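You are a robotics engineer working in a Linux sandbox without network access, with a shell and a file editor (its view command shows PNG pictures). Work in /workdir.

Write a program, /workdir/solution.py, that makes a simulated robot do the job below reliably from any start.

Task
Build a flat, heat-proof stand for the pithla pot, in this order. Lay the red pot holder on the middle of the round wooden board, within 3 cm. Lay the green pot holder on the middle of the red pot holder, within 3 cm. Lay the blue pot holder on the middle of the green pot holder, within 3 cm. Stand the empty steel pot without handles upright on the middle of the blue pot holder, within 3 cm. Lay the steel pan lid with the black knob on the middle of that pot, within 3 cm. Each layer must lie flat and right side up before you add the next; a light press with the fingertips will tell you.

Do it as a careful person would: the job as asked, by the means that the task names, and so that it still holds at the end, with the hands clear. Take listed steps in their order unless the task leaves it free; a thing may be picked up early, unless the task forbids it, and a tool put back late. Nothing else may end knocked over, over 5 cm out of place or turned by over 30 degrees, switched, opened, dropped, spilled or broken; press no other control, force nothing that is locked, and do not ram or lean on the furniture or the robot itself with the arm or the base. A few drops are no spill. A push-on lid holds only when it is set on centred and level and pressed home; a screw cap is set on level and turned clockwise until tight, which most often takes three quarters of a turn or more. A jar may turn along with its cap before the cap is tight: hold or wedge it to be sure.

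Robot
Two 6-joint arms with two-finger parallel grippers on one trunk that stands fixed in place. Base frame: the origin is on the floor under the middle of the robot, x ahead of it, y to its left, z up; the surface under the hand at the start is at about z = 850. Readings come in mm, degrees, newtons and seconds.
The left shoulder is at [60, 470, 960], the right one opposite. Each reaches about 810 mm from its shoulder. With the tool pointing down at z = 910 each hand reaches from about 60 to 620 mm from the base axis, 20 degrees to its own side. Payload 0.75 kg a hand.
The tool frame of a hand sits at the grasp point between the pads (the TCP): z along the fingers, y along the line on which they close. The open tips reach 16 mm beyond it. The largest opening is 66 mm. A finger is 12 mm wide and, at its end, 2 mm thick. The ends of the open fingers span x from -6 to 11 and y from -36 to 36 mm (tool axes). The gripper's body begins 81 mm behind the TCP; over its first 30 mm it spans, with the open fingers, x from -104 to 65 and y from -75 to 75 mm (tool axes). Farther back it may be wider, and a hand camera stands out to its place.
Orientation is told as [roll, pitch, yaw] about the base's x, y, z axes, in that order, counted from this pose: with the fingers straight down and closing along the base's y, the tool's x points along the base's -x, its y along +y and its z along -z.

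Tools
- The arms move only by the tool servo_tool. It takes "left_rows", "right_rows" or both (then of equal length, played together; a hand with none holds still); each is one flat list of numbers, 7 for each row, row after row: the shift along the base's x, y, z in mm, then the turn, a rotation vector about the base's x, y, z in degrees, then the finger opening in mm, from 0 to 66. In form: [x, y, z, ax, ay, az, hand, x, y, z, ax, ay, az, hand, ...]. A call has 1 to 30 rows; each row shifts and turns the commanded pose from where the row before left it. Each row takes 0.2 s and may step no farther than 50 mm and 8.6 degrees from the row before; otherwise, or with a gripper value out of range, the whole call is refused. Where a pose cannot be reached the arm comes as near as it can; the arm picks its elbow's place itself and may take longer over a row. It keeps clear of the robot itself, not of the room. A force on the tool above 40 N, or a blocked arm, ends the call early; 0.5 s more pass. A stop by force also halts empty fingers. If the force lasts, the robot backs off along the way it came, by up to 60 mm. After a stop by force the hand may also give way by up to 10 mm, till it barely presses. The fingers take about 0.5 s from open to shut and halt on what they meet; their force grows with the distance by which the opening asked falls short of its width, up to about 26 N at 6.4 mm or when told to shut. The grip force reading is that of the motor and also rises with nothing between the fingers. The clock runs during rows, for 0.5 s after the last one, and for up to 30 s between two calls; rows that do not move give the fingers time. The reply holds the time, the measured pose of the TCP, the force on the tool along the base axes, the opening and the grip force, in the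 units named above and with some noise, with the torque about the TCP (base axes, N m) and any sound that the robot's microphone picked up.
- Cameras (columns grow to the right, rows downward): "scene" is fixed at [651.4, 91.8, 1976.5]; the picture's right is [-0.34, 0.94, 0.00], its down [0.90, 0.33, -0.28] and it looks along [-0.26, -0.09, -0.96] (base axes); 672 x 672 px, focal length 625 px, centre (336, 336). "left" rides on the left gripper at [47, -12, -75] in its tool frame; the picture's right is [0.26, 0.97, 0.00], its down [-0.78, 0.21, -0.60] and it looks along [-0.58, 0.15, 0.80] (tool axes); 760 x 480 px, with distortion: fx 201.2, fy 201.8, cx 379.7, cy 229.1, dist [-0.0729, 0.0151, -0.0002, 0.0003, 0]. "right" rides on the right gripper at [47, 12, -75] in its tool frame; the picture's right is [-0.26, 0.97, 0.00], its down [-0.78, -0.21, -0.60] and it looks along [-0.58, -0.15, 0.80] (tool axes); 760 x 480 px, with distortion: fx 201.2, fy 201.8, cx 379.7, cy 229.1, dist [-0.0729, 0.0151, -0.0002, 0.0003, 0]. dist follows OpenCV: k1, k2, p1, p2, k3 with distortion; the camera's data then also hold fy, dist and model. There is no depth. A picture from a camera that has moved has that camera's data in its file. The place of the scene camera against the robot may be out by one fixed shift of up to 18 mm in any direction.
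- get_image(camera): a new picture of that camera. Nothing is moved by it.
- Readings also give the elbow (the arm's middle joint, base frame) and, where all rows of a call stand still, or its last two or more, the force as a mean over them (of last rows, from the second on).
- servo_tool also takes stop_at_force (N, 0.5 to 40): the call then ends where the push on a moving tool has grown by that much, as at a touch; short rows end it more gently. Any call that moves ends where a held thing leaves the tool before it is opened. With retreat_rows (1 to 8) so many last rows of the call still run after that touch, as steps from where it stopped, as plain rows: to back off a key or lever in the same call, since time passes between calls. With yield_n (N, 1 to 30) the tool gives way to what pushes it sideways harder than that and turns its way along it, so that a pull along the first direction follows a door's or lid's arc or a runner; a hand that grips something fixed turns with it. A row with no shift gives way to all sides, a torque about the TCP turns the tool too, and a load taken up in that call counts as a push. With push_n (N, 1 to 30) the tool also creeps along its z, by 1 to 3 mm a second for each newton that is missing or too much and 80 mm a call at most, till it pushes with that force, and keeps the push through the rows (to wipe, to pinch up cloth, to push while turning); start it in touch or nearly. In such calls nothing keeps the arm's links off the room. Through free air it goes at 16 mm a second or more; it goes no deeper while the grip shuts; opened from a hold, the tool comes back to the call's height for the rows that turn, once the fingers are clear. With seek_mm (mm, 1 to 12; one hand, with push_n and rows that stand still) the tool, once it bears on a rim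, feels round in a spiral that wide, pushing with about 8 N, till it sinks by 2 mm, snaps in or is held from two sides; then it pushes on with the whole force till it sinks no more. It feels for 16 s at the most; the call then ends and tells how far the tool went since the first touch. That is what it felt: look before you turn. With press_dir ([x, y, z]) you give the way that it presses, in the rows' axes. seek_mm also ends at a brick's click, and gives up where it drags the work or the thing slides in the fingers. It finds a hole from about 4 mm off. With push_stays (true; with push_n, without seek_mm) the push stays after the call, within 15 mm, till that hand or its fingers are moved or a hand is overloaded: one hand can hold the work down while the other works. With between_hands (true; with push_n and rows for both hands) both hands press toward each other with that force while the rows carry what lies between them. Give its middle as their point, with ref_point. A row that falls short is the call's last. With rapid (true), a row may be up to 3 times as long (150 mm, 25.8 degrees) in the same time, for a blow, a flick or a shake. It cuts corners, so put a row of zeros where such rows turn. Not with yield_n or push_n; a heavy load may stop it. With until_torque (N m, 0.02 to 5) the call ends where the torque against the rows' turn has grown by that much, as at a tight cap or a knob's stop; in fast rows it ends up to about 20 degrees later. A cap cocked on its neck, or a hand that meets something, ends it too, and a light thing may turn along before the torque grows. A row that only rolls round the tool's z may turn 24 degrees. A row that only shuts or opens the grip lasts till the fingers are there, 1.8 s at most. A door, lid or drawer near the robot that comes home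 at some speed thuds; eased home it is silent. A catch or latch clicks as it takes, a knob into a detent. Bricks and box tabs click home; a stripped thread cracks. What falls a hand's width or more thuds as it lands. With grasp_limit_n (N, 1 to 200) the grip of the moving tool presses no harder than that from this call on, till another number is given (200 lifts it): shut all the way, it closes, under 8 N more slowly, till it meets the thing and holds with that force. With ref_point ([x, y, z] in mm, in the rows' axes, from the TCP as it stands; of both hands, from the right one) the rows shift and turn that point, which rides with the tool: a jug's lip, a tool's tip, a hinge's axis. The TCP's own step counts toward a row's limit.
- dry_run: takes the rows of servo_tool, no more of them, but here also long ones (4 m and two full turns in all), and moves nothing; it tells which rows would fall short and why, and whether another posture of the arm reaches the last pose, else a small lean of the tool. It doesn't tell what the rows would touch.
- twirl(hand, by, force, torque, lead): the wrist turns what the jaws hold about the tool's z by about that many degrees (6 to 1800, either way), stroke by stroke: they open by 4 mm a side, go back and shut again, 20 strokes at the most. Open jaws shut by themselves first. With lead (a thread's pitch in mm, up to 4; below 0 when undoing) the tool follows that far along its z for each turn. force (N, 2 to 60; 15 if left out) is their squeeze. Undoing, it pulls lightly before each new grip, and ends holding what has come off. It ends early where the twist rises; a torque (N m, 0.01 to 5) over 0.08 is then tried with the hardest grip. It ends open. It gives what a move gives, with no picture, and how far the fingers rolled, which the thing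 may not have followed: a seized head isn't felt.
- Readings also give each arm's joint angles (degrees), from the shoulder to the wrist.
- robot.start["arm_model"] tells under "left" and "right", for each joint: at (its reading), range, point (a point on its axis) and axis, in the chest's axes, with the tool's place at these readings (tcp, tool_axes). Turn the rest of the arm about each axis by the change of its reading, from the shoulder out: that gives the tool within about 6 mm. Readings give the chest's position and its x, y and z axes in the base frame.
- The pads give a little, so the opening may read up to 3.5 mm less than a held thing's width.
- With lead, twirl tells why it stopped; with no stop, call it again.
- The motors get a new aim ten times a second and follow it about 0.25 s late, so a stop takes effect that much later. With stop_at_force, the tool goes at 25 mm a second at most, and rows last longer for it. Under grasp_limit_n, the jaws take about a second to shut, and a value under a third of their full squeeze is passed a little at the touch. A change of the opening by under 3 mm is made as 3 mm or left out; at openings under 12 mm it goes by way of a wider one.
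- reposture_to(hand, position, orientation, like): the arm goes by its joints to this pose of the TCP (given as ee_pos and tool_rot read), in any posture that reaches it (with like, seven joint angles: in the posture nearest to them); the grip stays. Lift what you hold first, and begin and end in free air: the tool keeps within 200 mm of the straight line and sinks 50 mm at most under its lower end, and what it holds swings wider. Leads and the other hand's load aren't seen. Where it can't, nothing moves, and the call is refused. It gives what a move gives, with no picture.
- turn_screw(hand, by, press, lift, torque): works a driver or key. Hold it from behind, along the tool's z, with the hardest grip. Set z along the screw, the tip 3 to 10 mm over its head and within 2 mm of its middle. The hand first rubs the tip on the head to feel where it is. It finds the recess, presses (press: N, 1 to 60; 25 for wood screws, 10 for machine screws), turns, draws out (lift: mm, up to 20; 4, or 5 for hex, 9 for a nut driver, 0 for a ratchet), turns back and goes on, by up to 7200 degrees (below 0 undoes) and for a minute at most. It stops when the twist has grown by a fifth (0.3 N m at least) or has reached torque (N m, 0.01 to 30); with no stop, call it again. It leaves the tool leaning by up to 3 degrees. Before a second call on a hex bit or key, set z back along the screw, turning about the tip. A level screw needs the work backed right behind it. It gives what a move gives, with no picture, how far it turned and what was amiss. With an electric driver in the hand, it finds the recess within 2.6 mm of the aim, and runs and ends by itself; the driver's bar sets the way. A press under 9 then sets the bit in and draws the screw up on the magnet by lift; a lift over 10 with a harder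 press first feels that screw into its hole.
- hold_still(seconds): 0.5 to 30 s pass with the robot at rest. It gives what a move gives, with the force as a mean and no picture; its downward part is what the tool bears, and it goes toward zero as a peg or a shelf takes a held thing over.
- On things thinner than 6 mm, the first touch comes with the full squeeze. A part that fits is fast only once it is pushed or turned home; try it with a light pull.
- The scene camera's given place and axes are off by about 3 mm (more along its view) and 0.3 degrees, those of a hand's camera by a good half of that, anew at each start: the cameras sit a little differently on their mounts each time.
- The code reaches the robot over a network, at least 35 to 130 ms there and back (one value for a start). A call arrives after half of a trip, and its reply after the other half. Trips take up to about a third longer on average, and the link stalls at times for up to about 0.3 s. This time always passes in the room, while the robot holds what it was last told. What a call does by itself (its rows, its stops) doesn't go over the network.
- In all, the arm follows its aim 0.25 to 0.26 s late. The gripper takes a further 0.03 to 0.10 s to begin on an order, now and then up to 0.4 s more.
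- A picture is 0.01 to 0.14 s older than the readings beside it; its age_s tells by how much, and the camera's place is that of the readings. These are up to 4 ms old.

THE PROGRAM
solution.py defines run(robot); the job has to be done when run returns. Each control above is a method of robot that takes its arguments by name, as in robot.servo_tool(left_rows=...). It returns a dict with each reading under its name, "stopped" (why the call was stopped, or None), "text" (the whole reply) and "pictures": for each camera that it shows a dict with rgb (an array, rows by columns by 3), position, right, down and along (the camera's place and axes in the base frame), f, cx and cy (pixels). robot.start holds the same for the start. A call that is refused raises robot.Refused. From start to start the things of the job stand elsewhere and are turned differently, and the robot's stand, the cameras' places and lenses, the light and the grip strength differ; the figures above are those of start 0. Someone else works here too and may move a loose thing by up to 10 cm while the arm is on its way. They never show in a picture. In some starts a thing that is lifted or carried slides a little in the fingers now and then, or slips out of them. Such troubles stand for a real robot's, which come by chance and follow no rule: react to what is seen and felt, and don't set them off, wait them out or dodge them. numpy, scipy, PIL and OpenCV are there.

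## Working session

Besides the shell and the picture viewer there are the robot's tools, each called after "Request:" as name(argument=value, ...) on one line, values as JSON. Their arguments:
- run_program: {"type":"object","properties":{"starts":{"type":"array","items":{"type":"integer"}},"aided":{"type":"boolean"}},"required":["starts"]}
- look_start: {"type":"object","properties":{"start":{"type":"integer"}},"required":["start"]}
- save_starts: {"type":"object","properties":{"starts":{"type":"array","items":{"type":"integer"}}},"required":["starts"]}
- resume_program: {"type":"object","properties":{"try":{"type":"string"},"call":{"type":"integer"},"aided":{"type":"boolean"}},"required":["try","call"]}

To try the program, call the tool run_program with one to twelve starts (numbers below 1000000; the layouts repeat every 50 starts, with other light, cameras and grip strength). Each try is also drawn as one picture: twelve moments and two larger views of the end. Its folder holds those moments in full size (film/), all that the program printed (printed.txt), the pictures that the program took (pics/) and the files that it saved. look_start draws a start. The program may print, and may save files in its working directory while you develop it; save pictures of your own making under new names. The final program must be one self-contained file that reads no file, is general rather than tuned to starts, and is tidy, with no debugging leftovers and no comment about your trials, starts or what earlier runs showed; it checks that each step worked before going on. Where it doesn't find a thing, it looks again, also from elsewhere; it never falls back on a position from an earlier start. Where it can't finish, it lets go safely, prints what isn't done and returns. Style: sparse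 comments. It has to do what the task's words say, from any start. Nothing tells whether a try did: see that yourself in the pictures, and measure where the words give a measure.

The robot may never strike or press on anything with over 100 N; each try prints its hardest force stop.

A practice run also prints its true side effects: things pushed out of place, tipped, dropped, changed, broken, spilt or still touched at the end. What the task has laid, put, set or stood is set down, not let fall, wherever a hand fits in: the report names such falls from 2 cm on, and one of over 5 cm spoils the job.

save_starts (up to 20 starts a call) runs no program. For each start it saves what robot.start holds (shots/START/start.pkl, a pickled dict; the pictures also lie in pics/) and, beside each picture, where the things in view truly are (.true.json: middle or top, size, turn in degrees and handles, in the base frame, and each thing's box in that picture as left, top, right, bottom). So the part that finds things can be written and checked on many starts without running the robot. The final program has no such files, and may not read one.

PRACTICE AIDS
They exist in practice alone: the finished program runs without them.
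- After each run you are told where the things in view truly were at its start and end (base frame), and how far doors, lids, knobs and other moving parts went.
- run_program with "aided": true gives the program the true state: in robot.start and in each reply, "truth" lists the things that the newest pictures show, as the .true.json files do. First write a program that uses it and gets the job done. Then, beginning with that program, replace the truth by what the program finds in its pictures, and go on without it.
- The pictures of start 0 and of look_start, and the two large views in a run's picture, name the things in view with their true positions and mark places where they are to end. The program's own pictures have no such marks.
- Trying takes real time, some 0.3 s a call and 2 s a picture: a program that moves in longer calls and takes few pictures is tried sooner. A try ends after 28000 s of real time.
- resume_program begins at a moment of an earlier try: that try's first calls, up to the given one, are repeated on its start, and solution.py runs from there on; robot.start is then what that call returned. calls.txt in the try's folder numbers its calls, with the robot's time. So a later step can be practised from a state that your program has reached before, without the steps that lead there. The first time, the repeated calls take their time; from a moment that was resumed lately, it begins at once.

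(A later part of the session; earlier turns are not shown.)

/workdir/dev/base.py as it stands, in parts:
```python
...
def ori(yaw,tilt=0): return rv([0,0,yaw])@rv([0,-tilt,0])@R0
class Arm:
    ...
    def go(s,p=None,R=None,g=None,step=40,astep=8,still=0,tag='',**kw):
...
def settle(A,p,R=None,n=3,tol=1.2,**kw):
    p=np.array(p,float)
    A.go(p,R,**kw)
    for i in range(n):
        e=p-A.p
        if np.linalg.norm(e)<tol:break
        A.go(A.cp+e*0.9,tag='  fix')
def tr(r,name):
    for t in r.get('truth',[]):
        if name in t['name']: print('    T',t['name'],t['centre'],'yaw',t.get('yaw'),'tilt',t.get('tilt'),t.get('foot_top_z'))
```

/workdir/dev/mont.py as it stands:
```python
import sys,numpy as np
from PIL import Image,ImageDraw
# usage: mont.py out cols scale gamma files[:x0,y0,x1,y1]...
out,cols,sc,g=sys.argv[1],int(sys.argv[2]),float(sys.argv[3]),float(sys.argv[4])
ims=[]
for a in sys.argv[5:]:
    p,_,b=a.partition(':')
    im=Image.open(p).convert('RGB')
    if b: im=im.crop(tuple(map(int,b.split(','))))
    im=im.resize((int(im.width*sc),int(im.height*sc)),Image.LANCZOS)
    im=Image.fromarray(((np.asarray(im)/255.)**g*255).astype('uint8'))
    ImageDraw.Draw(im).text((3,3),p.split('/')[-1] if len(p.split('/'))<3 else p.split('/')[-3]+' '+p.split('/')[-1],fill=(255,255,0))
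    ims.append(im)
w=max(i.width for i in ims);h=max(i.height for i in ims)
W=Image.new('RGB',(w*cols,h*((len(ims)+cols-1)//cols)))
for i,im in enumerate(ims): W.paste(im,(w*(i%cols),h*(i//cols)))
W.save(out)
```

```bash
cd /workdir; D=$(ls -d runs/* | tail -1); echo $D; cut -c1-190 $D/printed.txt | grep -v -e "318.0, 433" -e "376.0, -73"; python3 dev/mont.py pics/a.png 3 0.7 0.6 $(ls $D/pics/*.png | grep -v /000_)
```

```text
runs/004_start1
 t=3.0 cmd [ 361.6 -262.   950. ] [ 0.  0. 90.] p [ 359.9 -263.3  952.9] [ 2.1  0.2 89.6] f [8.3 6.1 3.5] tq [-0.26, 0.3, 0.0] op 44.9 0.1 stop None
 t=4.1 cmd [ 361.6 -262.   885. ] [ 0.  0. 90.] p [ 360.  -264.5  894. ] [ 1.4 -0.3 90.1] f [1.1 1.2 6.6] tq [-0.28, 0.29, 0.01] op 44.9 0.1 stop None
  fix t=4.9 cmd [ 363.  -259.8  876.9] [ 0.  0. 90.] p [ 361.1 -263.1  884.9] [ 1.4 -0.3 90.1] f [ 2.8 -0.4  6.6] tq [-0.34, 0.32, 0.08] op 44.9 0.0 stop None
  fix t=5.8 cmd [ 363.5 -258.8  877. ] [ 0.  0. 90.] p [ 361.2 -263.2  883.3] [ 1.6 -0.2 90.1] f [-2.9 -1.8  4.5] tq [-0.24, 0.13, 0.06] op 44.9 0.0 stop None
  fix t=6.6 cmd [ 363.9 -257.7  878.5] [ 0.  0. 90.] p [ 360.6 -262.3  883.1] [ 1.6 -0.2 90. ] f [-7.4 -6.6  0.2] tq [0.12, -0.38, 0.1] op 44.9 0.0 stop None
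 t=8.2 cmd [ 363.9 -257.7  848.5] [ 0.  0. 90.] p [ 360.4 -262.1  871.9] [ 2.3  0.2 90. ] f [-1.7 -1.3 -5.2] tq [0.2, -0.45, 0.03] op 44.9 0.0 stop stopped in row 4 (right hand): the force o
 t=10.0 cmd [ 360.4 -262.1  871.9] [ 0.  0. 90.] p [ 360.  -261.7  872.4] [ 2.4  0.2 90. ] f [-2.5 -2.1  0.2] tq [0.16, -0.42, 0.06] op 17.2 32.8 stop None
    T pot holder [359.0, -352.0, 856.0] yaw 0.0 tilt 0 [850.0, 863.0]
    T pot holder [359.0, -352.0, 856.0] yaw 0.0 tilt 0 [850.0, 863.0]
 t=11.2 cmd [ 360.4 -262.1  891.9] [ 0.  0. 90.] p [ 358.1 -263.1  885.5] [ 3.4  0.8 90.1] f [  1.9  -0.4 -10.6] tq [0.25, -0.38, 0.03] op 17.2 32.7 stop None
    T pot holder [356.0, -354.0, 871.0] yaw -1.0 tilt 1 [862.0, 880.0]
 t=12.4 cmd [ 360.4 -262.1  911.9] [ 0.  0. 90.] p [ 358.4 -262.6  904.8] [ 3.4  0.7 90.1] f [  0.5   0.3 -10.2] tq [0.25, -0.38, 0.04] op 17.2 32.8 stop None
    T pot holder [357.0, -353.0, 890.0] yaw -1.0 tilt 1 [881.0, 899.0]
 t=13.9 cmd [ 360.4 -262.1  951.9] [ 0.  0. 90.] p [ 360.  -261.6  945.1] [ 3.4  0.7 90.1] f [  0.5   0.5 -10.1] tq [0.26, -0.37, -0.01] op 17.2 32.7 stop None
    T pot holder [358.0, -352.0, 930.0] yaw -1.0 tilt 1 [922.0, 939.0]
 t=15.9 cmd [ 360.4 -262.1 1011.9] [ 0.  0. 90.] p [ 362.9 -259.3 1005.4] [ 3.5  0.7 90.1] f [ 1.4  1.5 -9.2] tq [0.34, -0.36, 0.04] op 17.2 32.9 stop None
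    T pot holder [361.0, -349.0, 990.0] yaw -1.0 tilt 1 [982.0, 999.0]
 t=18.5 cmd [ 360.4 -262.1 1091.9] [ 0.  0. 90.] p [ 365.2 -258.7 1089.3] [ 2.9  0.3 90.1] f [-2.7 -2.5 -9.2] tq [0.38, -0.26, 0.02] op 17.2 33.3 stop None
    T pot holder [363.0, -348.0, 1074.0] yaw -1.0 tilt 0 [1067.0, 1081.0]
    T pot holder [363.0, -348.0, 1074.0] yaw -1.0 tilt 0 [1067.0, 1081.0]
```

View /workdir/pics/a.png

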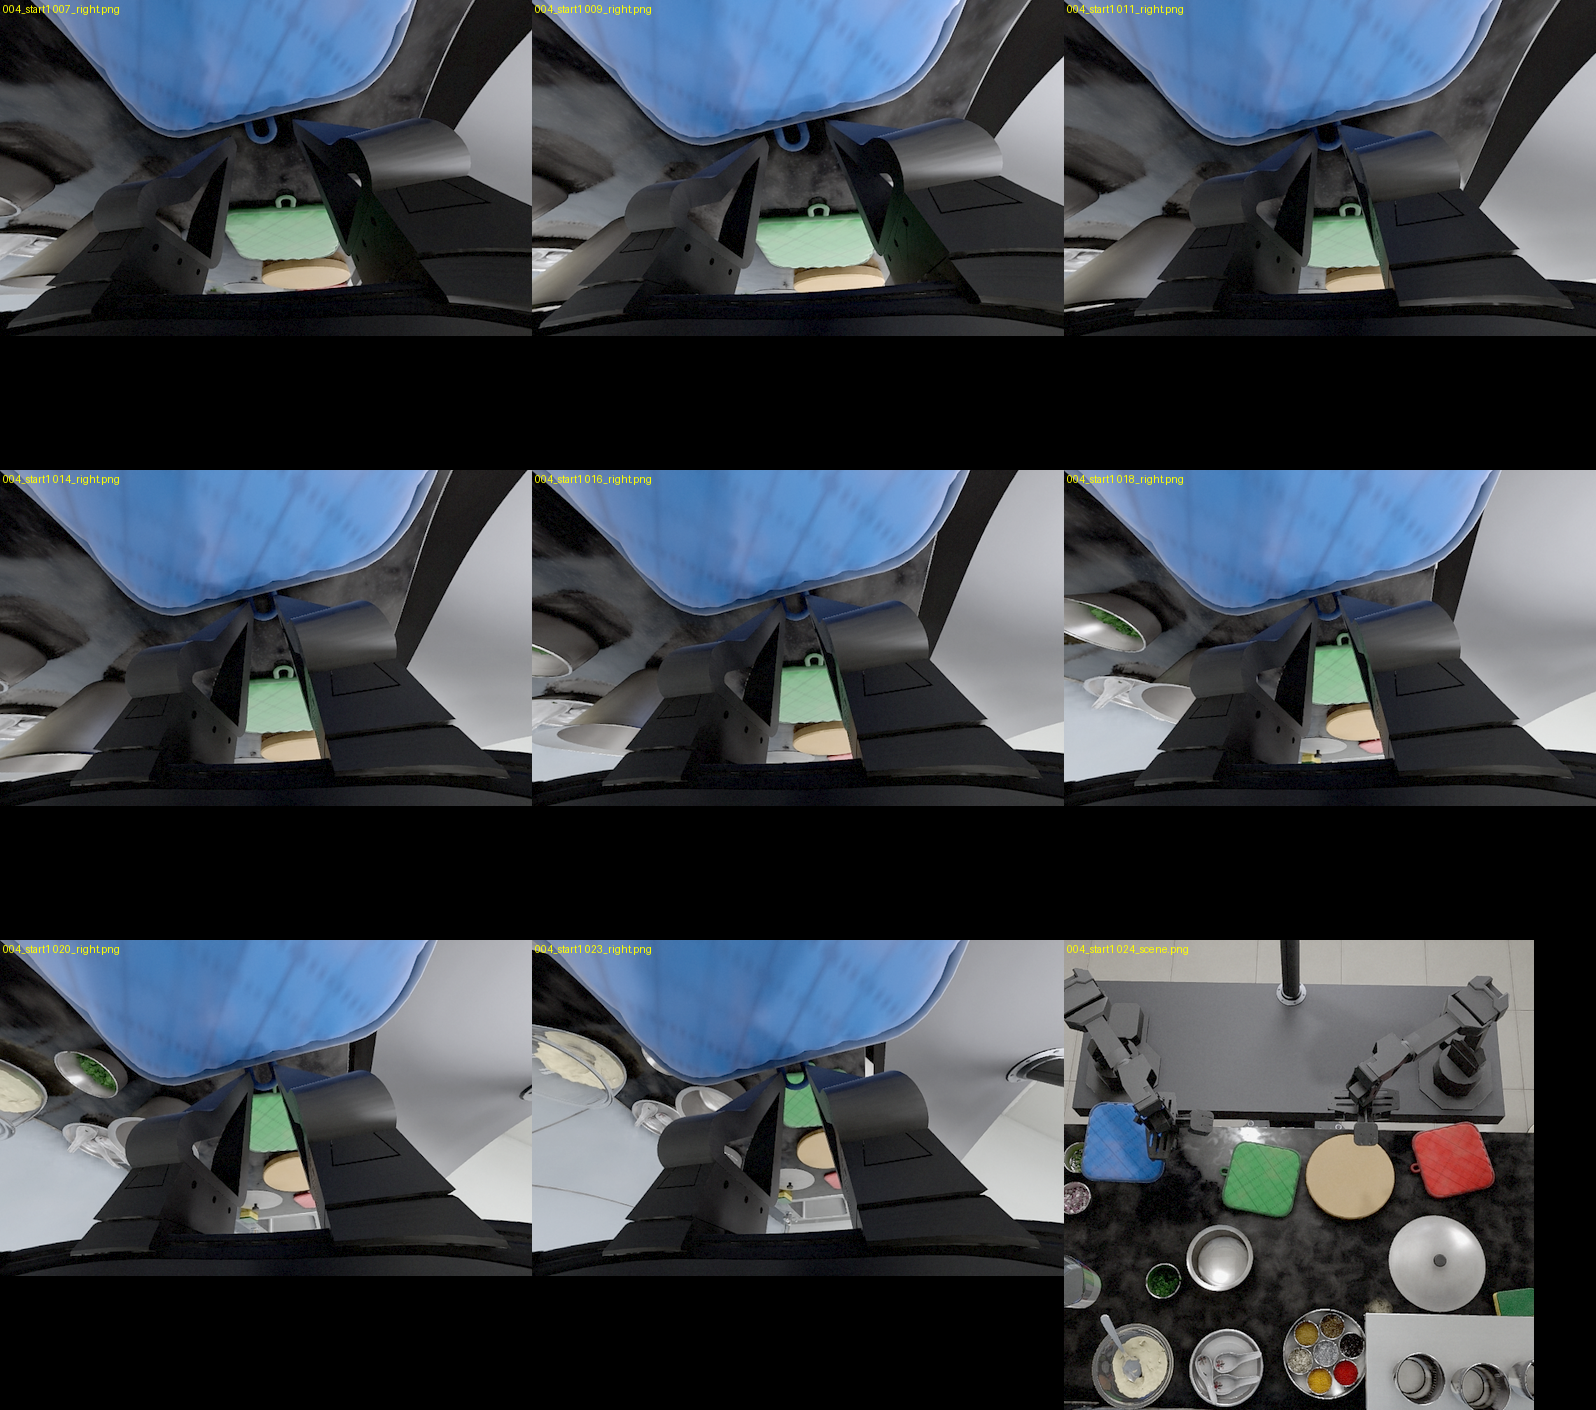

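```bash
cd /workdir; cat > dev/e3.py <<'E'
def run(robot):
    L=Arm(robot,'left');R=Arm(robot,'right')
    c=np.array([602,-148.]);sh=np.array([60,-470.])
    h=np.degrees(np.arctan2(*(c-sh)[::-1]))
    yaw=h+7; n=np.array([-np.sin(np.radians(yaw)),np.cos(np.radians(yaw))])
    g=c+n*72
    O=ori(yaw,35);z=O[:,2]
    P=np.array([*g,922.])
    R.go(P-z*100+[0,0,10],O,g=66)
    robot.get_image(camera='right')
    settle(R,P-z*45)
    robot.get_image(camera='right')
    settle(R,P)
    robot.get_image(camera='right')
    r=R.go(g=0,still=3)
    r=robot.get_image(camera='right');tr(r,'steel pot')
    for dz in (20,20,40):
        r=R.go(R.cp+[0,0,dz],step=10)
        r=robot.get_image(camera='right');tr(r,'steel pot')
    r=robot.get_image(camera='scene');tr(r,'steel pot')
    O=ori(-10,20);z=O[:,2];P=np.array([590,390,888.])
    L.go(P-z*100,O,g=66)
    robot.get_image(camera='left')
    settle(L,P-z*35)
    robot.get_image(camera='left')
    settle(L,P)
    robot.get_image(camera='left')
    r=L.go(g=0,still=3)
    r=robot.get_image(camera='left');tr(r,'lid')
    for dz in (20,60):
        r=L.go(L.cp+[0,0,dz],step=10)
        r=robot.get_image(camera='left');tr(r,'lid')
    r=robot.get_image(camera='scene');tr(r,'lid');tr(r,'steel pot')
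E
cat dev/base.py dev/e3.py > solution.py
```

```text
(no output)
```

Request:
run_program(starts=[1], aided=true)

```text
start 1: the program ran to its end; ended at 28 s after 37 calls; force stops 0; side effects: milk pot is still touched; kadai lid is still touched; picture: runs/005_start1/film.png
truly, at the start (base frame, mm): pot holder middle [318.0, 433.0, 856.0], turned -165.0 degrees; round rolling board middle [370.0, 170.0, 861.0], turned -90.0 degrees; pot holder middle [376.0, -73.0, 856.0], turned 170.0 degrees; pot holder middle [360.0, -352.0, 856.0], turned -1.0 degrees; small steel pot middle [602.0, -148.0, 894.0], turned -83.0 degrees; steel pan lid middle [590.0, 390.0, 870.0], turned -90.0 degrees; top brown cabinet drawer middle [521.0, 200.0, 728.0], slid to 0.0 (shut 0.0, open 575.0)
truly, at the end (base frame, mm): pot holder middle [318.0, 433.0, 856.0], turned -165.0 degrees; round rolling board middle [370.0, 170.0, 861.0], turned -90.0 degrees; pot holder middle [376.0, -73.0, 856.0], turned 170.0 degrees; pot holder middle [360.0, -352.0, 856.0], turned -1.0 degrees; small steel pot middle [592.0, -133.0, 936.0], turned -87.0 degrees; steel pan lid middle [590.0, 389.0, 923.0], turned -90.0 degrees; sponge middle [690.0, 575.0, 866.0]; chopped coriander bowl middle [655.0, -290.0, 868.0], turned -90.0 degrees; gram flour canister lid middle [840.0, 310.0, 970.0], turned -90.0 degrees; gram flour canister middle [840.0, 310.0, 912.0], turned -90.0 degrees; coriander powder cup middle [772.0, 63.0, 868.0], turned -90.0 degrees; soup spoon middle [835.0, -100.0, 869.0], turned 104.0 degrees; cumin seed cup middle [753.0, 124.0, 868.0], turned -90.0 degrees; mustard seed cup middle [796.0, 171.0, 868.0], turned -90.0 degrees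; dishwash bar middle [850.0, 565.0, 866.0], turned -78.0 degrees; small steel plate middle [852.0, -126.0, 860.0], turned -90.0 degrees
truly, parts that move: top brown cabinet drawer slides from 0 (shut) to 575 (open) mm: 0 at the start, 0 to 0 on the way, 0 at the end
 -134.0, 930.0] yaw -88.0 tilt 14 [861.0, 999.0]
 t=16.5 cmd [556.3 395.9 982. ] [  0. -20. -10.] p [551.1 395.5 982.8] [ -0.9 -19.4 -10. ] f [-15.    2.5  -2.2] tq [0.13, 0.37, -0.02] op 65.9 0.1 stop None
 t=17.6 cmd [578.2 392.1 920.9] [  0. -20. -10.] p [576.4 392.6 928. ] [ -1.  -20.2  -9.9] f [ 2.  -0.6  5.6] tq [0.18, 0.38, 0.0] op 65.9 0.1 stop None
  fix t=18.5 cmd [579.8 391.6 914.5] [  0. -20. -10.] p [578.3 392.6 919.7] [ -1.  -20.2  -9.9] f [-0.4  0.8  5.3] tq [0.15, 0.44, -0.02] op 65.9 0.1 stop None
  fix t=19.3 cmd [579.8 391.1 915.6] [  0. -20. -10.] p [578.4 392.4 918.8] [ -1.  -20.1  -9.8] f [-3.5  0.2  4.2] tq [0.13, 0.34, 0.0] op 65.9 0.1 stop None
  fix t=20.1 cmd [579.6 390.9 917.4] [  0. -20. -10.] p [578.3 392.3 918.6] [ -1.  -20.1  -9.8] f [2.  0.  4.3] tq [0.06, -0.04, -0.01] op 65.9 0.1 stop None
 t=21.1 cmd [590. 390. 888.] [  0. -20. -10.] p [584.7 391.3 891. ] [ -1.  -19.7  -9.7] f [-8.4  1.5  2.5] tq [0.15, 0.41, -0.03] op 65.9 0.0 stop None
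  fix t=21.9 cmd [594.8 388.8 885.3] [  0. -20. -10.] p [588.9 390.8 885.9] [ -1.  -19.6  -9.8] f [-15.6   2.5   1.2] tq [0.12, 0.23, 0.0] op 65.9 0.0 stop None
  fix t=22.8 cmd [595.8 388.1 887.2] [  0. -20. -10.] p [591.1 389.9 887.9] [ -1.  -19.9  -9.8] f [-16.7   3.2   0.2] tq [0.0, -0.41, -0.01] op 65.9 0.1 stop None
 t=24.8 cmd [595.8 388.1 887.2] [  0. -20. -10.] p [591.4 389.6 887.9] [ -0.9 -19.9  -9.7] f [-12.5   3.8   0.2] tq [-0.3, -0.19, -0.04] op 30.8 33.2 stop None
    T steel pan lid [590.0, 389.0, 870.0] yaw -90.0 tilt 0 [850.0, 889.0]
    T gram flour canister lid [840.0, 310.0, 970.0] yaw -90.0 tilt 0 [961.0, 979.0]
 t=26.0 cmd [595.8 388.1 907.2] [  0. -20. -10.] p [589.  389.9 892.3] [ -0.9 -18.4  -9.8] f [-8.9  1.8 -6.8] tq [-0.17, -0.39, 0.01] op 30.8 32.9 stop None
    T steel pan lid [588.0, 389.0, 874.0] yaw -90.0 tilt 1 [851.0, 897.0]
    T gram flour canister lid [840.0, 310.0, 970.0] yaw -90.0 tilt 0 [961.0, 979.0]
 t=28.0 cmd [595.8 388.1 967.2] [  0. -20. -10.] p [591.4 389.6 941. ] [ -0.9 -17.2  -9.9] f [  1.3   0.7 -10.7] tq [-0.16, -0.37, 0.02] op 30.8 32.7 stop None
    T steel pan lid [590.0, 389.0, 923.0] yaw -90.0 tilt 3 [897.0, 949.0]
    T gram flour canister lid [840.0, 310.0, 970.0] yaw -90.0 tilt 0 [961.0, 979.0]
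    T steel pan lid [590.0, 389.0, 923.0] yaw -90.0 tilt 3 [897.0, 949.0]
    T gram flour canister lid [840.0, 310.0, 970.0] yaw -90.0 tilt 0 [961.0, 979.0]
    T small steel pot [592.0, -133.0, 936.0] yaw -87.0 tilt 14 [867.0, 1005.0]
```

```bash
cd /workdir; D=$(ls -d runs/* | tail -1); echo $D; cut -c1-170 $D/printed.txt | grep -v fix | head -22; python3 dev/mont.py pics/a.png 4 0.62 0.6 $(ls $D/pics/*t.png | grep -v /000_ | sed -n '1,4p;6,11p;13p') $(ls $D/pics/*scene.png | tail -1):0,150,672,600
```

```text
runs/005_start1
 t=2.0 cmd [ 512.6 -126.1 1013.9] [ -0.  -35.   37.7] p [ 509.2 -129.3 1019.4] [  0.6 -34.8  37.8] f [2.1 1.9 6.5] tq [-0.29, 0.25, 0.01] op 65.9 0.1 stop None
 t=3.2 cmd [ 537.5 -106.8  958.9] [ -0.  -35.   37.7] p [ 531.2 -112.3  957.2] [  1.2 -34.2  37.6] f [-15.6 -10.5  -0.6] tq [-0.32, 0.32, 0.04] op 65.9 0.0 stop None
 t=7.0 cmd [558. -91. 922.] [ -0.  -35.   37.7] p [553.7 -95.2 920.3] [  1.2 -34.3  37.5] f [-14.8 -12.2   0.3] tq [-0.32, 0.41, 0.05] op 65.9 0.0 stop None
 t=9.8 cmd [561.8 -87.3 923.5] [ -0.  -35.   37.7] p [559.6 -91.7 922.8] [  0.4 -34.6  38.4] f [-3.8 -3.9  3.6] tq [-0.57, -0.11, -0.31] op 10.1 32.7 stop None
    T small steel pot [599.0, -142.0, 894.0] yaw -82.0 tilt 0 [850.0, 939.0]
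 t=11.0 cmd [561.8 -87.3 943.5] [ -0.  -35.   37.7] p [560.4 -93.2 929.4] [ -0.2 -33.8  39. ] f [-5.1 -4.9 -4.3] tq [-0.11, -0.59, 0.04] op 9.0 33.0 stop None
    T small steel pot [599.0, -142.0, 897.0] yaw -83.0 tilt 4 [846.0, 948.0]
 t=12.2 cmd [561.8 -87.3 963.5] [ -0.  -35.   37.7] p [561.  -93.8 940.9] [ -0.3 -32.8  39.1] f [-1.  -1.3 -6.5] tq [-0.18, -0.61, 0.02] op 6.6 33.1 stop None
    T small steel pot [595.0, -140.0, 902.0] yaw -85.0 tilt 10 [841.0, 963.0]
 t=13.7 cmd [ 561.8  -87.3 1003.5] [ -0.  -35.   37.7] p [561.  -89.7 973.1] [  1.1 -31.9  37.4] f [ -2.6  -1.5 -10.3] tq [0.29, -0.32, 0.05] op 6.2 32.9 stop None
    T small steel pot [591.0, -134.0, 930.0] yaw -88.0 tilt 14 [861.0, 999.0]
    T small steel pot [591.0, -134.0, 930.0] yaw -88.0 tilt 14 [861.0, 999.0]
 t=16.5 cmd [556.3 395.9 982. ] [  0. -20. -10.] p [551.1 395.5 982.8] [ -0.9 -19.4 -10. ] f [-15.    2.5  -2.2] tq [0.13, 0.37, -0.02] op 65.9 0.1 stop None
 t=17.6 cmd [578.2 392.1 920.9] [  0. -20. -10.] p [576.4 392.6 928. ] [ -1.  -20.2  -9.9] f [ 2.  -0.6  5.6] tq [0.18, 0.38, 0.0] op 65.9 0.1 stop None
 t=21.1 cmd [590. 390. 888.] [  0. -20. -10.] p [584.7 391.3 891. ] [ -1.  -19.7  -9.7] f [-8.4  1.5  2.5] tq [0.15, 0.41, -0.03] op 65.9 0.0 stop None
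 t=24.8 cmd [595.8 388.1 887.2] [  0. -20. -10.] p [591.4 389.6 887.9] [ -0.9 -19.9  -9.7] f [-12.5   3.8   0.2] tq [-0.3, -0.19, -0.04] op 30.8 33.2 stop None
    T steel pan lid [590.0, 389.0, 870.0] yaw -90.0 tilt 0 [850.0, 889.0]
    T gram flour canister lid [840.0, 310.0, 970.0] yaw -90.0 tilt 0 [961.0, 979.0]
 t=26.0 cmd [595.8 388.1 907.2] [  0. -20. -10.] p [589.  389.9 892.3] [ -0.9 -18.4  -9.8] f [-8.9  1.8 -6.8] tq [-0.17, -0.39, 0.01] op 30.8 32.9 stop None
    T steel pan lid [588.0, 389.0, 874.0] yaw -90.0 tilt 1 [851.0, 897.0]
    T gram flour canister lid [840.0, 310.0, 970.0] yaw -90.0 tilt 0 [961.0, 979.0]
 t=28.0 cmd [595.8 388.1 967.2] [  0. -20. -10.] p [591.4 389.6 941. ] [ -0.9 -17.2  -9.9] f [  1.3   0.7 -10.7] tq [-0.16, -0.37, 0.02] op 30.8 32.7 stop None
```

View /workdir/pics/a.png

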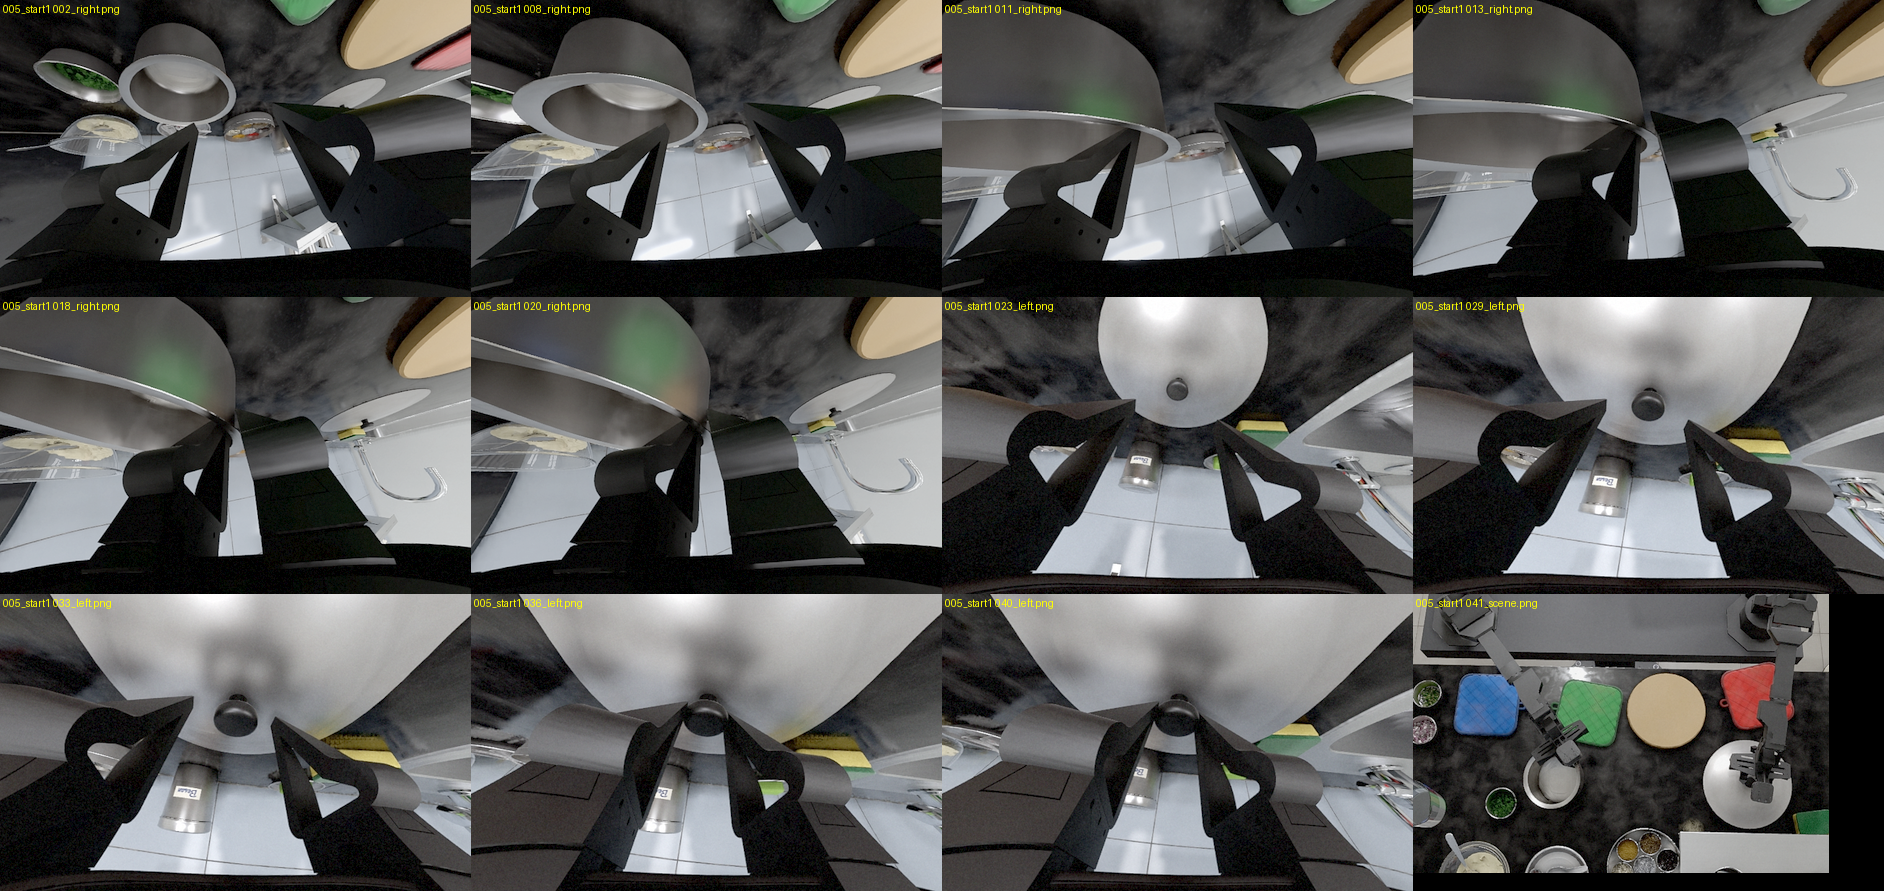

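```bash
cd /workdir; cat > dev/vt.py <<'E'
import json,glob,numpy as np,cv2
from PIL import Image
def load(p):
    c=json.load(open(p[:-4]+'.json'))
    c={k:(np.array(v) if isinstance(v,list) else v) for k,v in c.items()}
    c['rgb']=np.asarray(Image.open(p).convert('RGB'));return c
def truth(s): return json.load(open(f'/workdir/shots/{s}/pics/000_scene.true.json'))['things']
E
cat > dev/c1.py <<'E'
from vt import *
np.set_printoptions(precision=2,suppress=True,linewidth=150)
def proj(c,p):
    d=np.array(p)-c['position'];return int(c['cx']+c['f']*d@c['right']/(d@c['along'])),int(c['cy']+c['f']*d@c['down']/(d@c['along']))
A=[]
for s in range(40):
    c=load(f'/workdir/shots/{s}/pics/000_scene.png');row=[]
    for t in truth(s)[:6]:
        u,v=proj(c,np.array(t['centre'])+[50,0,0]);row.append(np.median(c['rgb'][max(v-6,0):v+6,max(u-6,0):u+6].reshape(-1,3),0))
    A.append(row)
    if s%3==0:print(s,*[r.astype(int) for r in row])
E
cd dev; python3 c1.py; cd ..;  python3 dev/mont.py pics/a.png 6 0.48 1 $(for s in 6 8 9 10 11 12 14 16 17 18 20 24 25 28 30 34 36 37; do echo shots/$s/pics/000_scene.png; done)
```

```text
0 [153  31  27] [148 127  90] [ 41 111  51] [ 32  76 145] [228 234 239] [98 98 96]
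3 [159  30  26] [168 140  97] [ 58 119  59] [ 29  80 157] [208 207 203] [99 97 94]
6 [145  39  36] [143 132  98] [30 97 45] [ 33  86 168] [213 233 242] [ 92 100 102]
9 [162  35  30] [175 147 104] [ 50 124  60] [ 42  90 165] [255 255 255] [116 114 110]
12 [132  25  20] [139 119  82] [27 86 36] [ 35  70 133] [223 229 232] [83 84 82]
15 [180  34  30] [179 156 109] [ 56 153  74] [ 45 107 200] [254 254 254] [117 121 121]
18 [168  43  40] [171 145 106] [ 39 105  49] [ 39  90 169] [249 250 250] [104 104 102]
21 [154  41  37] [158 137  98] [ 46 122  60] [ 34  83 159] [214 220 219] [100 103 102]
24 [137  16  12] [156 137  97] [ 34 109  48] [ 37  85 157] [183 188 185] [103 106 104]
27 [180  37  31] [161 131  89] [ 39 106  46] [ 43  92 168] [255 255 255] [134 129 122]
30 [138  18  14] [142 116  79] [ 44 104  50] [35 36 35] [163 161 160] [87 87 89]
33 [158  24  18] [164 134  91] [35 98 41] [ 41  82 148] [243 235 228] [98 94 87]
36 [146  21  17] [159 132  94] [ 39 103  48] [ 34  79 151] [252 251 252] [109 107 104]
39 [175  44  39] [172 146 101] [ 35 106  45] [ 40  91 168] [253 253 252] [102 102  99]
```

View /workdir/pics/a.png

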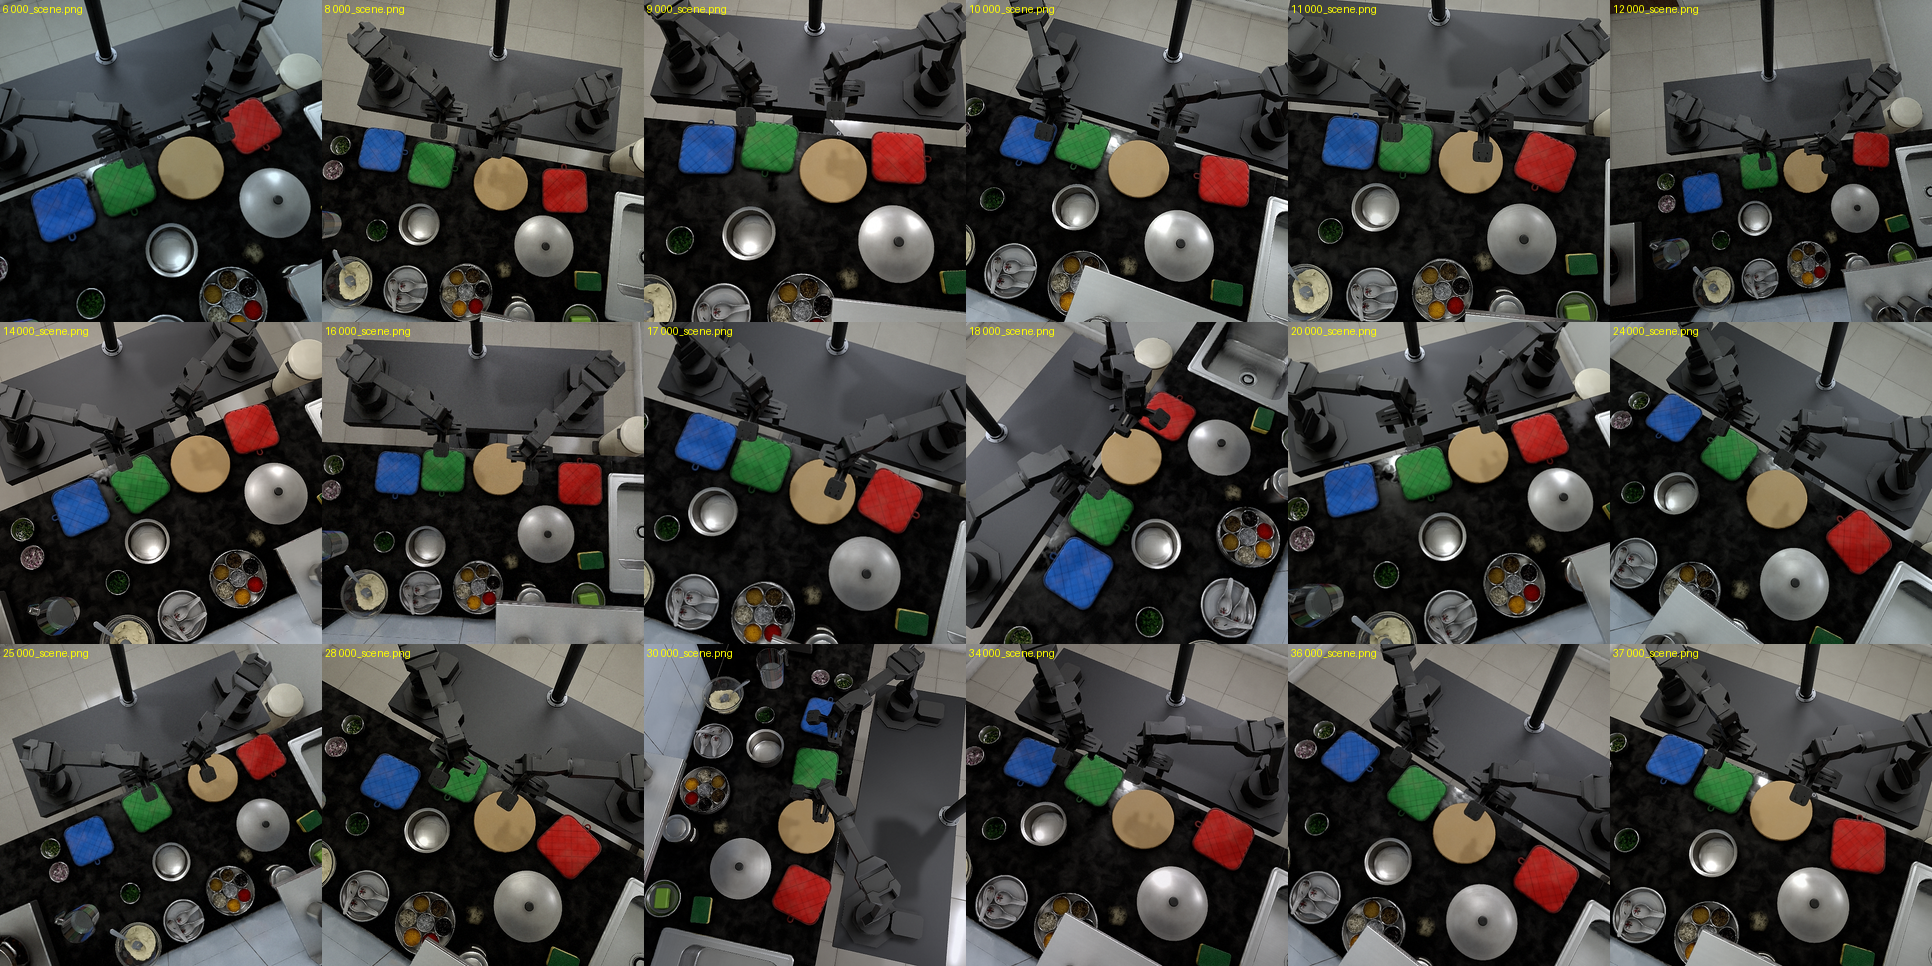

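```bash
cd /workdir; cat > dev/c2.py <<'E'
from vt import *
def tint(rgb,k):
    a=cv2.GaussianBlur(rgb.astype(np.float32),(0,0),0.8)
    o=np.delete(a,k,2).max(2)
    return a[...,k]-1.15*o
out=[]
for p,k,b in [('runs/003_start1/pics/020_right.png',2,(130,0,630,260)),('runs/004_start1/pics/007_right.png',2,(130,0,630,260)),('shots/0/pics/000_right.png',1,(130,0,630,260)),('shots/0/pics/000_left.png',0,(260,40,760,300)),('shots/6/pics/000_scene.png',2,(0,280,500,540)),('shots/12/pics/000_scene.png',1,(100,250,600,510))]:
    c=load('/workdir/'+p);t=tint(c['rgb'],k)[b[1]:b[3],b[0]:b[2]]
    lv=np.median(t[t>20]);print(lv)
    im=cv2.applyColorMap(np.clip(t/lv*200+30,0,255).astype('uint8'),cv2.COLORMAP_JET)
    im2=(255*(c['rgb'][b[1]:b[3],b[0]:b[2],::-1]/255.)**0.7).astype('uint8').copy()
    cs,_=cv2.findContours((t>0.25*lv).astype('uint8'),cv2.RETR_LIST,cv2.CHAIN_APPROX_NONE)
    cv2.drawContours(im2,cs,-1,(0,255,255),1)
    out.append(np.hstack([im,im2]))
cv2.imwrite('/workdir/pics/a.png',np.vstack([np.hstack(out[i:i+2]) for i in (0,2,4)]))
E
cd dev; python3 c2.py
```

```text
55.91169
55.33937
48.196945
96.84208
66.13598
44.001747
```

View /workdir/pics/a.png

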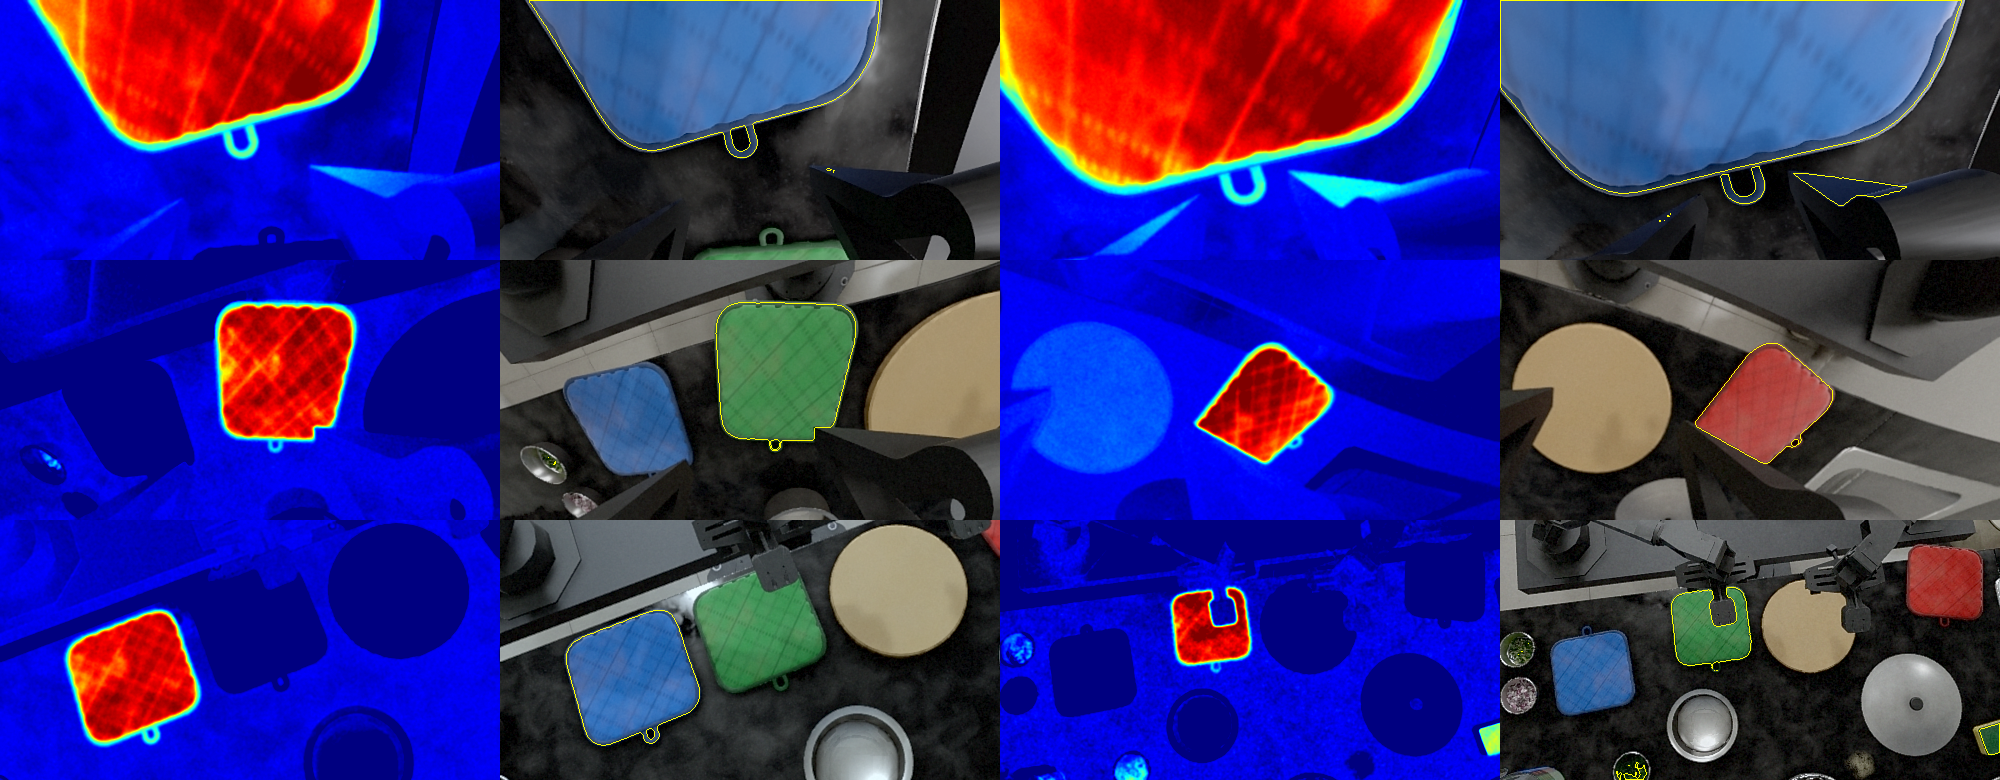

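```bash
cd /workdir; cat > dev/c3.py <<'E'
from vt import *
from scipy.optimize import least_squares
from scipy.spatial.transform import Rotation as Rot
np.set_printoptions(precision=2,suppress=True,linewidth=150)
def tint(rgb,k):
    a=cv2.GaussianBlur(rgb.astype(np.float32),(0,0),0.8)
    return a[...,k]-1.15*np.delete(a,k,2).max(2)
def rays(c,uv):
    K=np.array([[c['f'],0,c['cx']],[0,c.get('fy',c['f']),c['cy']],[0,0,1]])
    n=cv2.undistortPointsIter(uv.reshape(-1,1,2).astype(float),K,np.array(c.get('dist',np.zeros(5)),float),None,None,(3,40,1e-7))[:,0]
    return np.c_[n,np.ones(len(n))]@np.array([c['right'],c['down'],c['along']])
def res(o,d,cen,R,g):
    half,rho,r,lw,ll,lr,lz=g
    o=(o-cen)@R;d=d@R;t=d[:,:2]/d[:,2:];q=o[:2]-t*o[2]
    a=np.abs(q)-(half-rho);m=np.maximum(a,0);L=np.hypot(*m.T)
    sd=L+np.minimum(a.max(1),0)-(rho-r)
    n=np.where(L[:,None]>0,m/(L[:,None]+1e-9),a==a.max(1,keepdims=True))*np.sign(q)
    e1=sd/np.sqrt(1+(t*n).sum(1)**2)-r
    q=q+t*lz
    w=q-np.c_[np.clip(q[:,0],60,ll-lw),0*q[:,0]];L=np.hypot(*w.T);n=w/(L[:,None]+1e-9)
    e2=np.abs(L-(lw-lr))/np.sqrt(1+(t*n).sum(1)**2)-lr
    return np.minimum(e1,e2)
data=[]
for p,k,cen,yaw,seed in [('runs/003_start1/pics/020_right.png',2,(360,-352),-1,(350,50)),('runs/003_start1/pics/023_right.png',2,(360,-352),-1,(350,50)),('runs/003_start1/pics/025_right.png',2,(360,-352),-1,(300,30)),('runs/004_start1/pics/007_right.png',2,(360,-352),-1,(350,50)),('shots/0/pics/000_right.png',1,(316,-174),-103,(410,100)),('runs/003_start1/pics/020_right.png',1,(376,-73),170,(400,290))]:
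    c=load('/workdir/'+p);t=tint(c['rgb'],k);lv=np.median(t[t>20])
    n,lab=cv2.connectedComponents((t>0.2*lv).astype('uint8'));m=(lab==lab[seed[1],seed[0]]).astype('uint8')
    m=cv2.resize(t*cv2.dilate(m,np.ones((3,3))),None,fx=3,fy=3,interpolation=cv2.INTER_LINEAR)>0.2*lv
    uv=(np.vstack(cv2.findContours(m.astype('uint8'),cv2.RETR_LIST,cv2.CHAIN_APPROX_NONE)[0])[::3,0]+0.5)/3-0.5
    uv=uv[uv[:,1]>3]
    ph=np.radians(yaw+90);c0=np.array([cen[0]-9.5*np.cos(ph),cen[1]-9.5*np.sin(ph),856])
    data.append((c['position'],rays(c,uv),c0,Rot.from_rotvec([0,0,ph])))
def f(x):
    g=np.r_[91,x[:6]]
    return np.concatenate([res(o,d,c0+x[6+6*i:9+6*i],(Rot.from_rotvec(x[9+6*i:12+6*i],degrees=True)*R).as_matrix(),g) for i,(o,d,c0,R) in enumerate(data)])
x=np.r_[35,5,10,110,2.5,0,np.zeros(6*len(data))]
for sc in (5,1.5,0.5):
    x=least_squares(f,x,loss='cauchy',f_scale=sc).x
print('rho,r,lw,ll,lr,lz',x[:6]);print(x[6:].reshape(-1,6));print(np.percentile(np.abs(f(x)),[50,80,95]))
for i,(o,d,c0,R) in enumerate(data):
    D=Rot.from_rotvec(x[9+6*i:12+6*i],degrees=True);print('true cam - read',c0+D.inv().apply(o-c0-x[6+6*i:9+6*i])-o)
E
cd dev; python3 c3.py
```

```text
rho,r,lw,ll,lr,lz [ 33.93   2.63  11.64 113.02   2.98  -0.46]
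[[-1.07 -6.24  5.12 -0.42  2.74  0.42]
 [ 0.68 -5.76  3.63 -0.48  2.76  0.25]
 [ 2.06 -4.82  4.39 -0.93  3.09  0.35]
 [ 1.35 -5.85  3.18 -0.58  2.78  0.14]
 [-5.93 11.33  9.06  3.15  3.42 -2.38]
 [-4.74 -9.54 -0.61 -1.42  2.73  0.83]]
[0.11 0.31 0.95]
true cam - read [-5.72  5.24 -5.32]
true cam - read [-5.86  4.87 -3.81]
true cam - read [-6.9   3.3  -3.85]
true cam - read [-6.07  4.87 -3.22]
true cam - read [-12.28   3.58 -11.79]
true cam - read [-5.95  6.15 -6.52]
```

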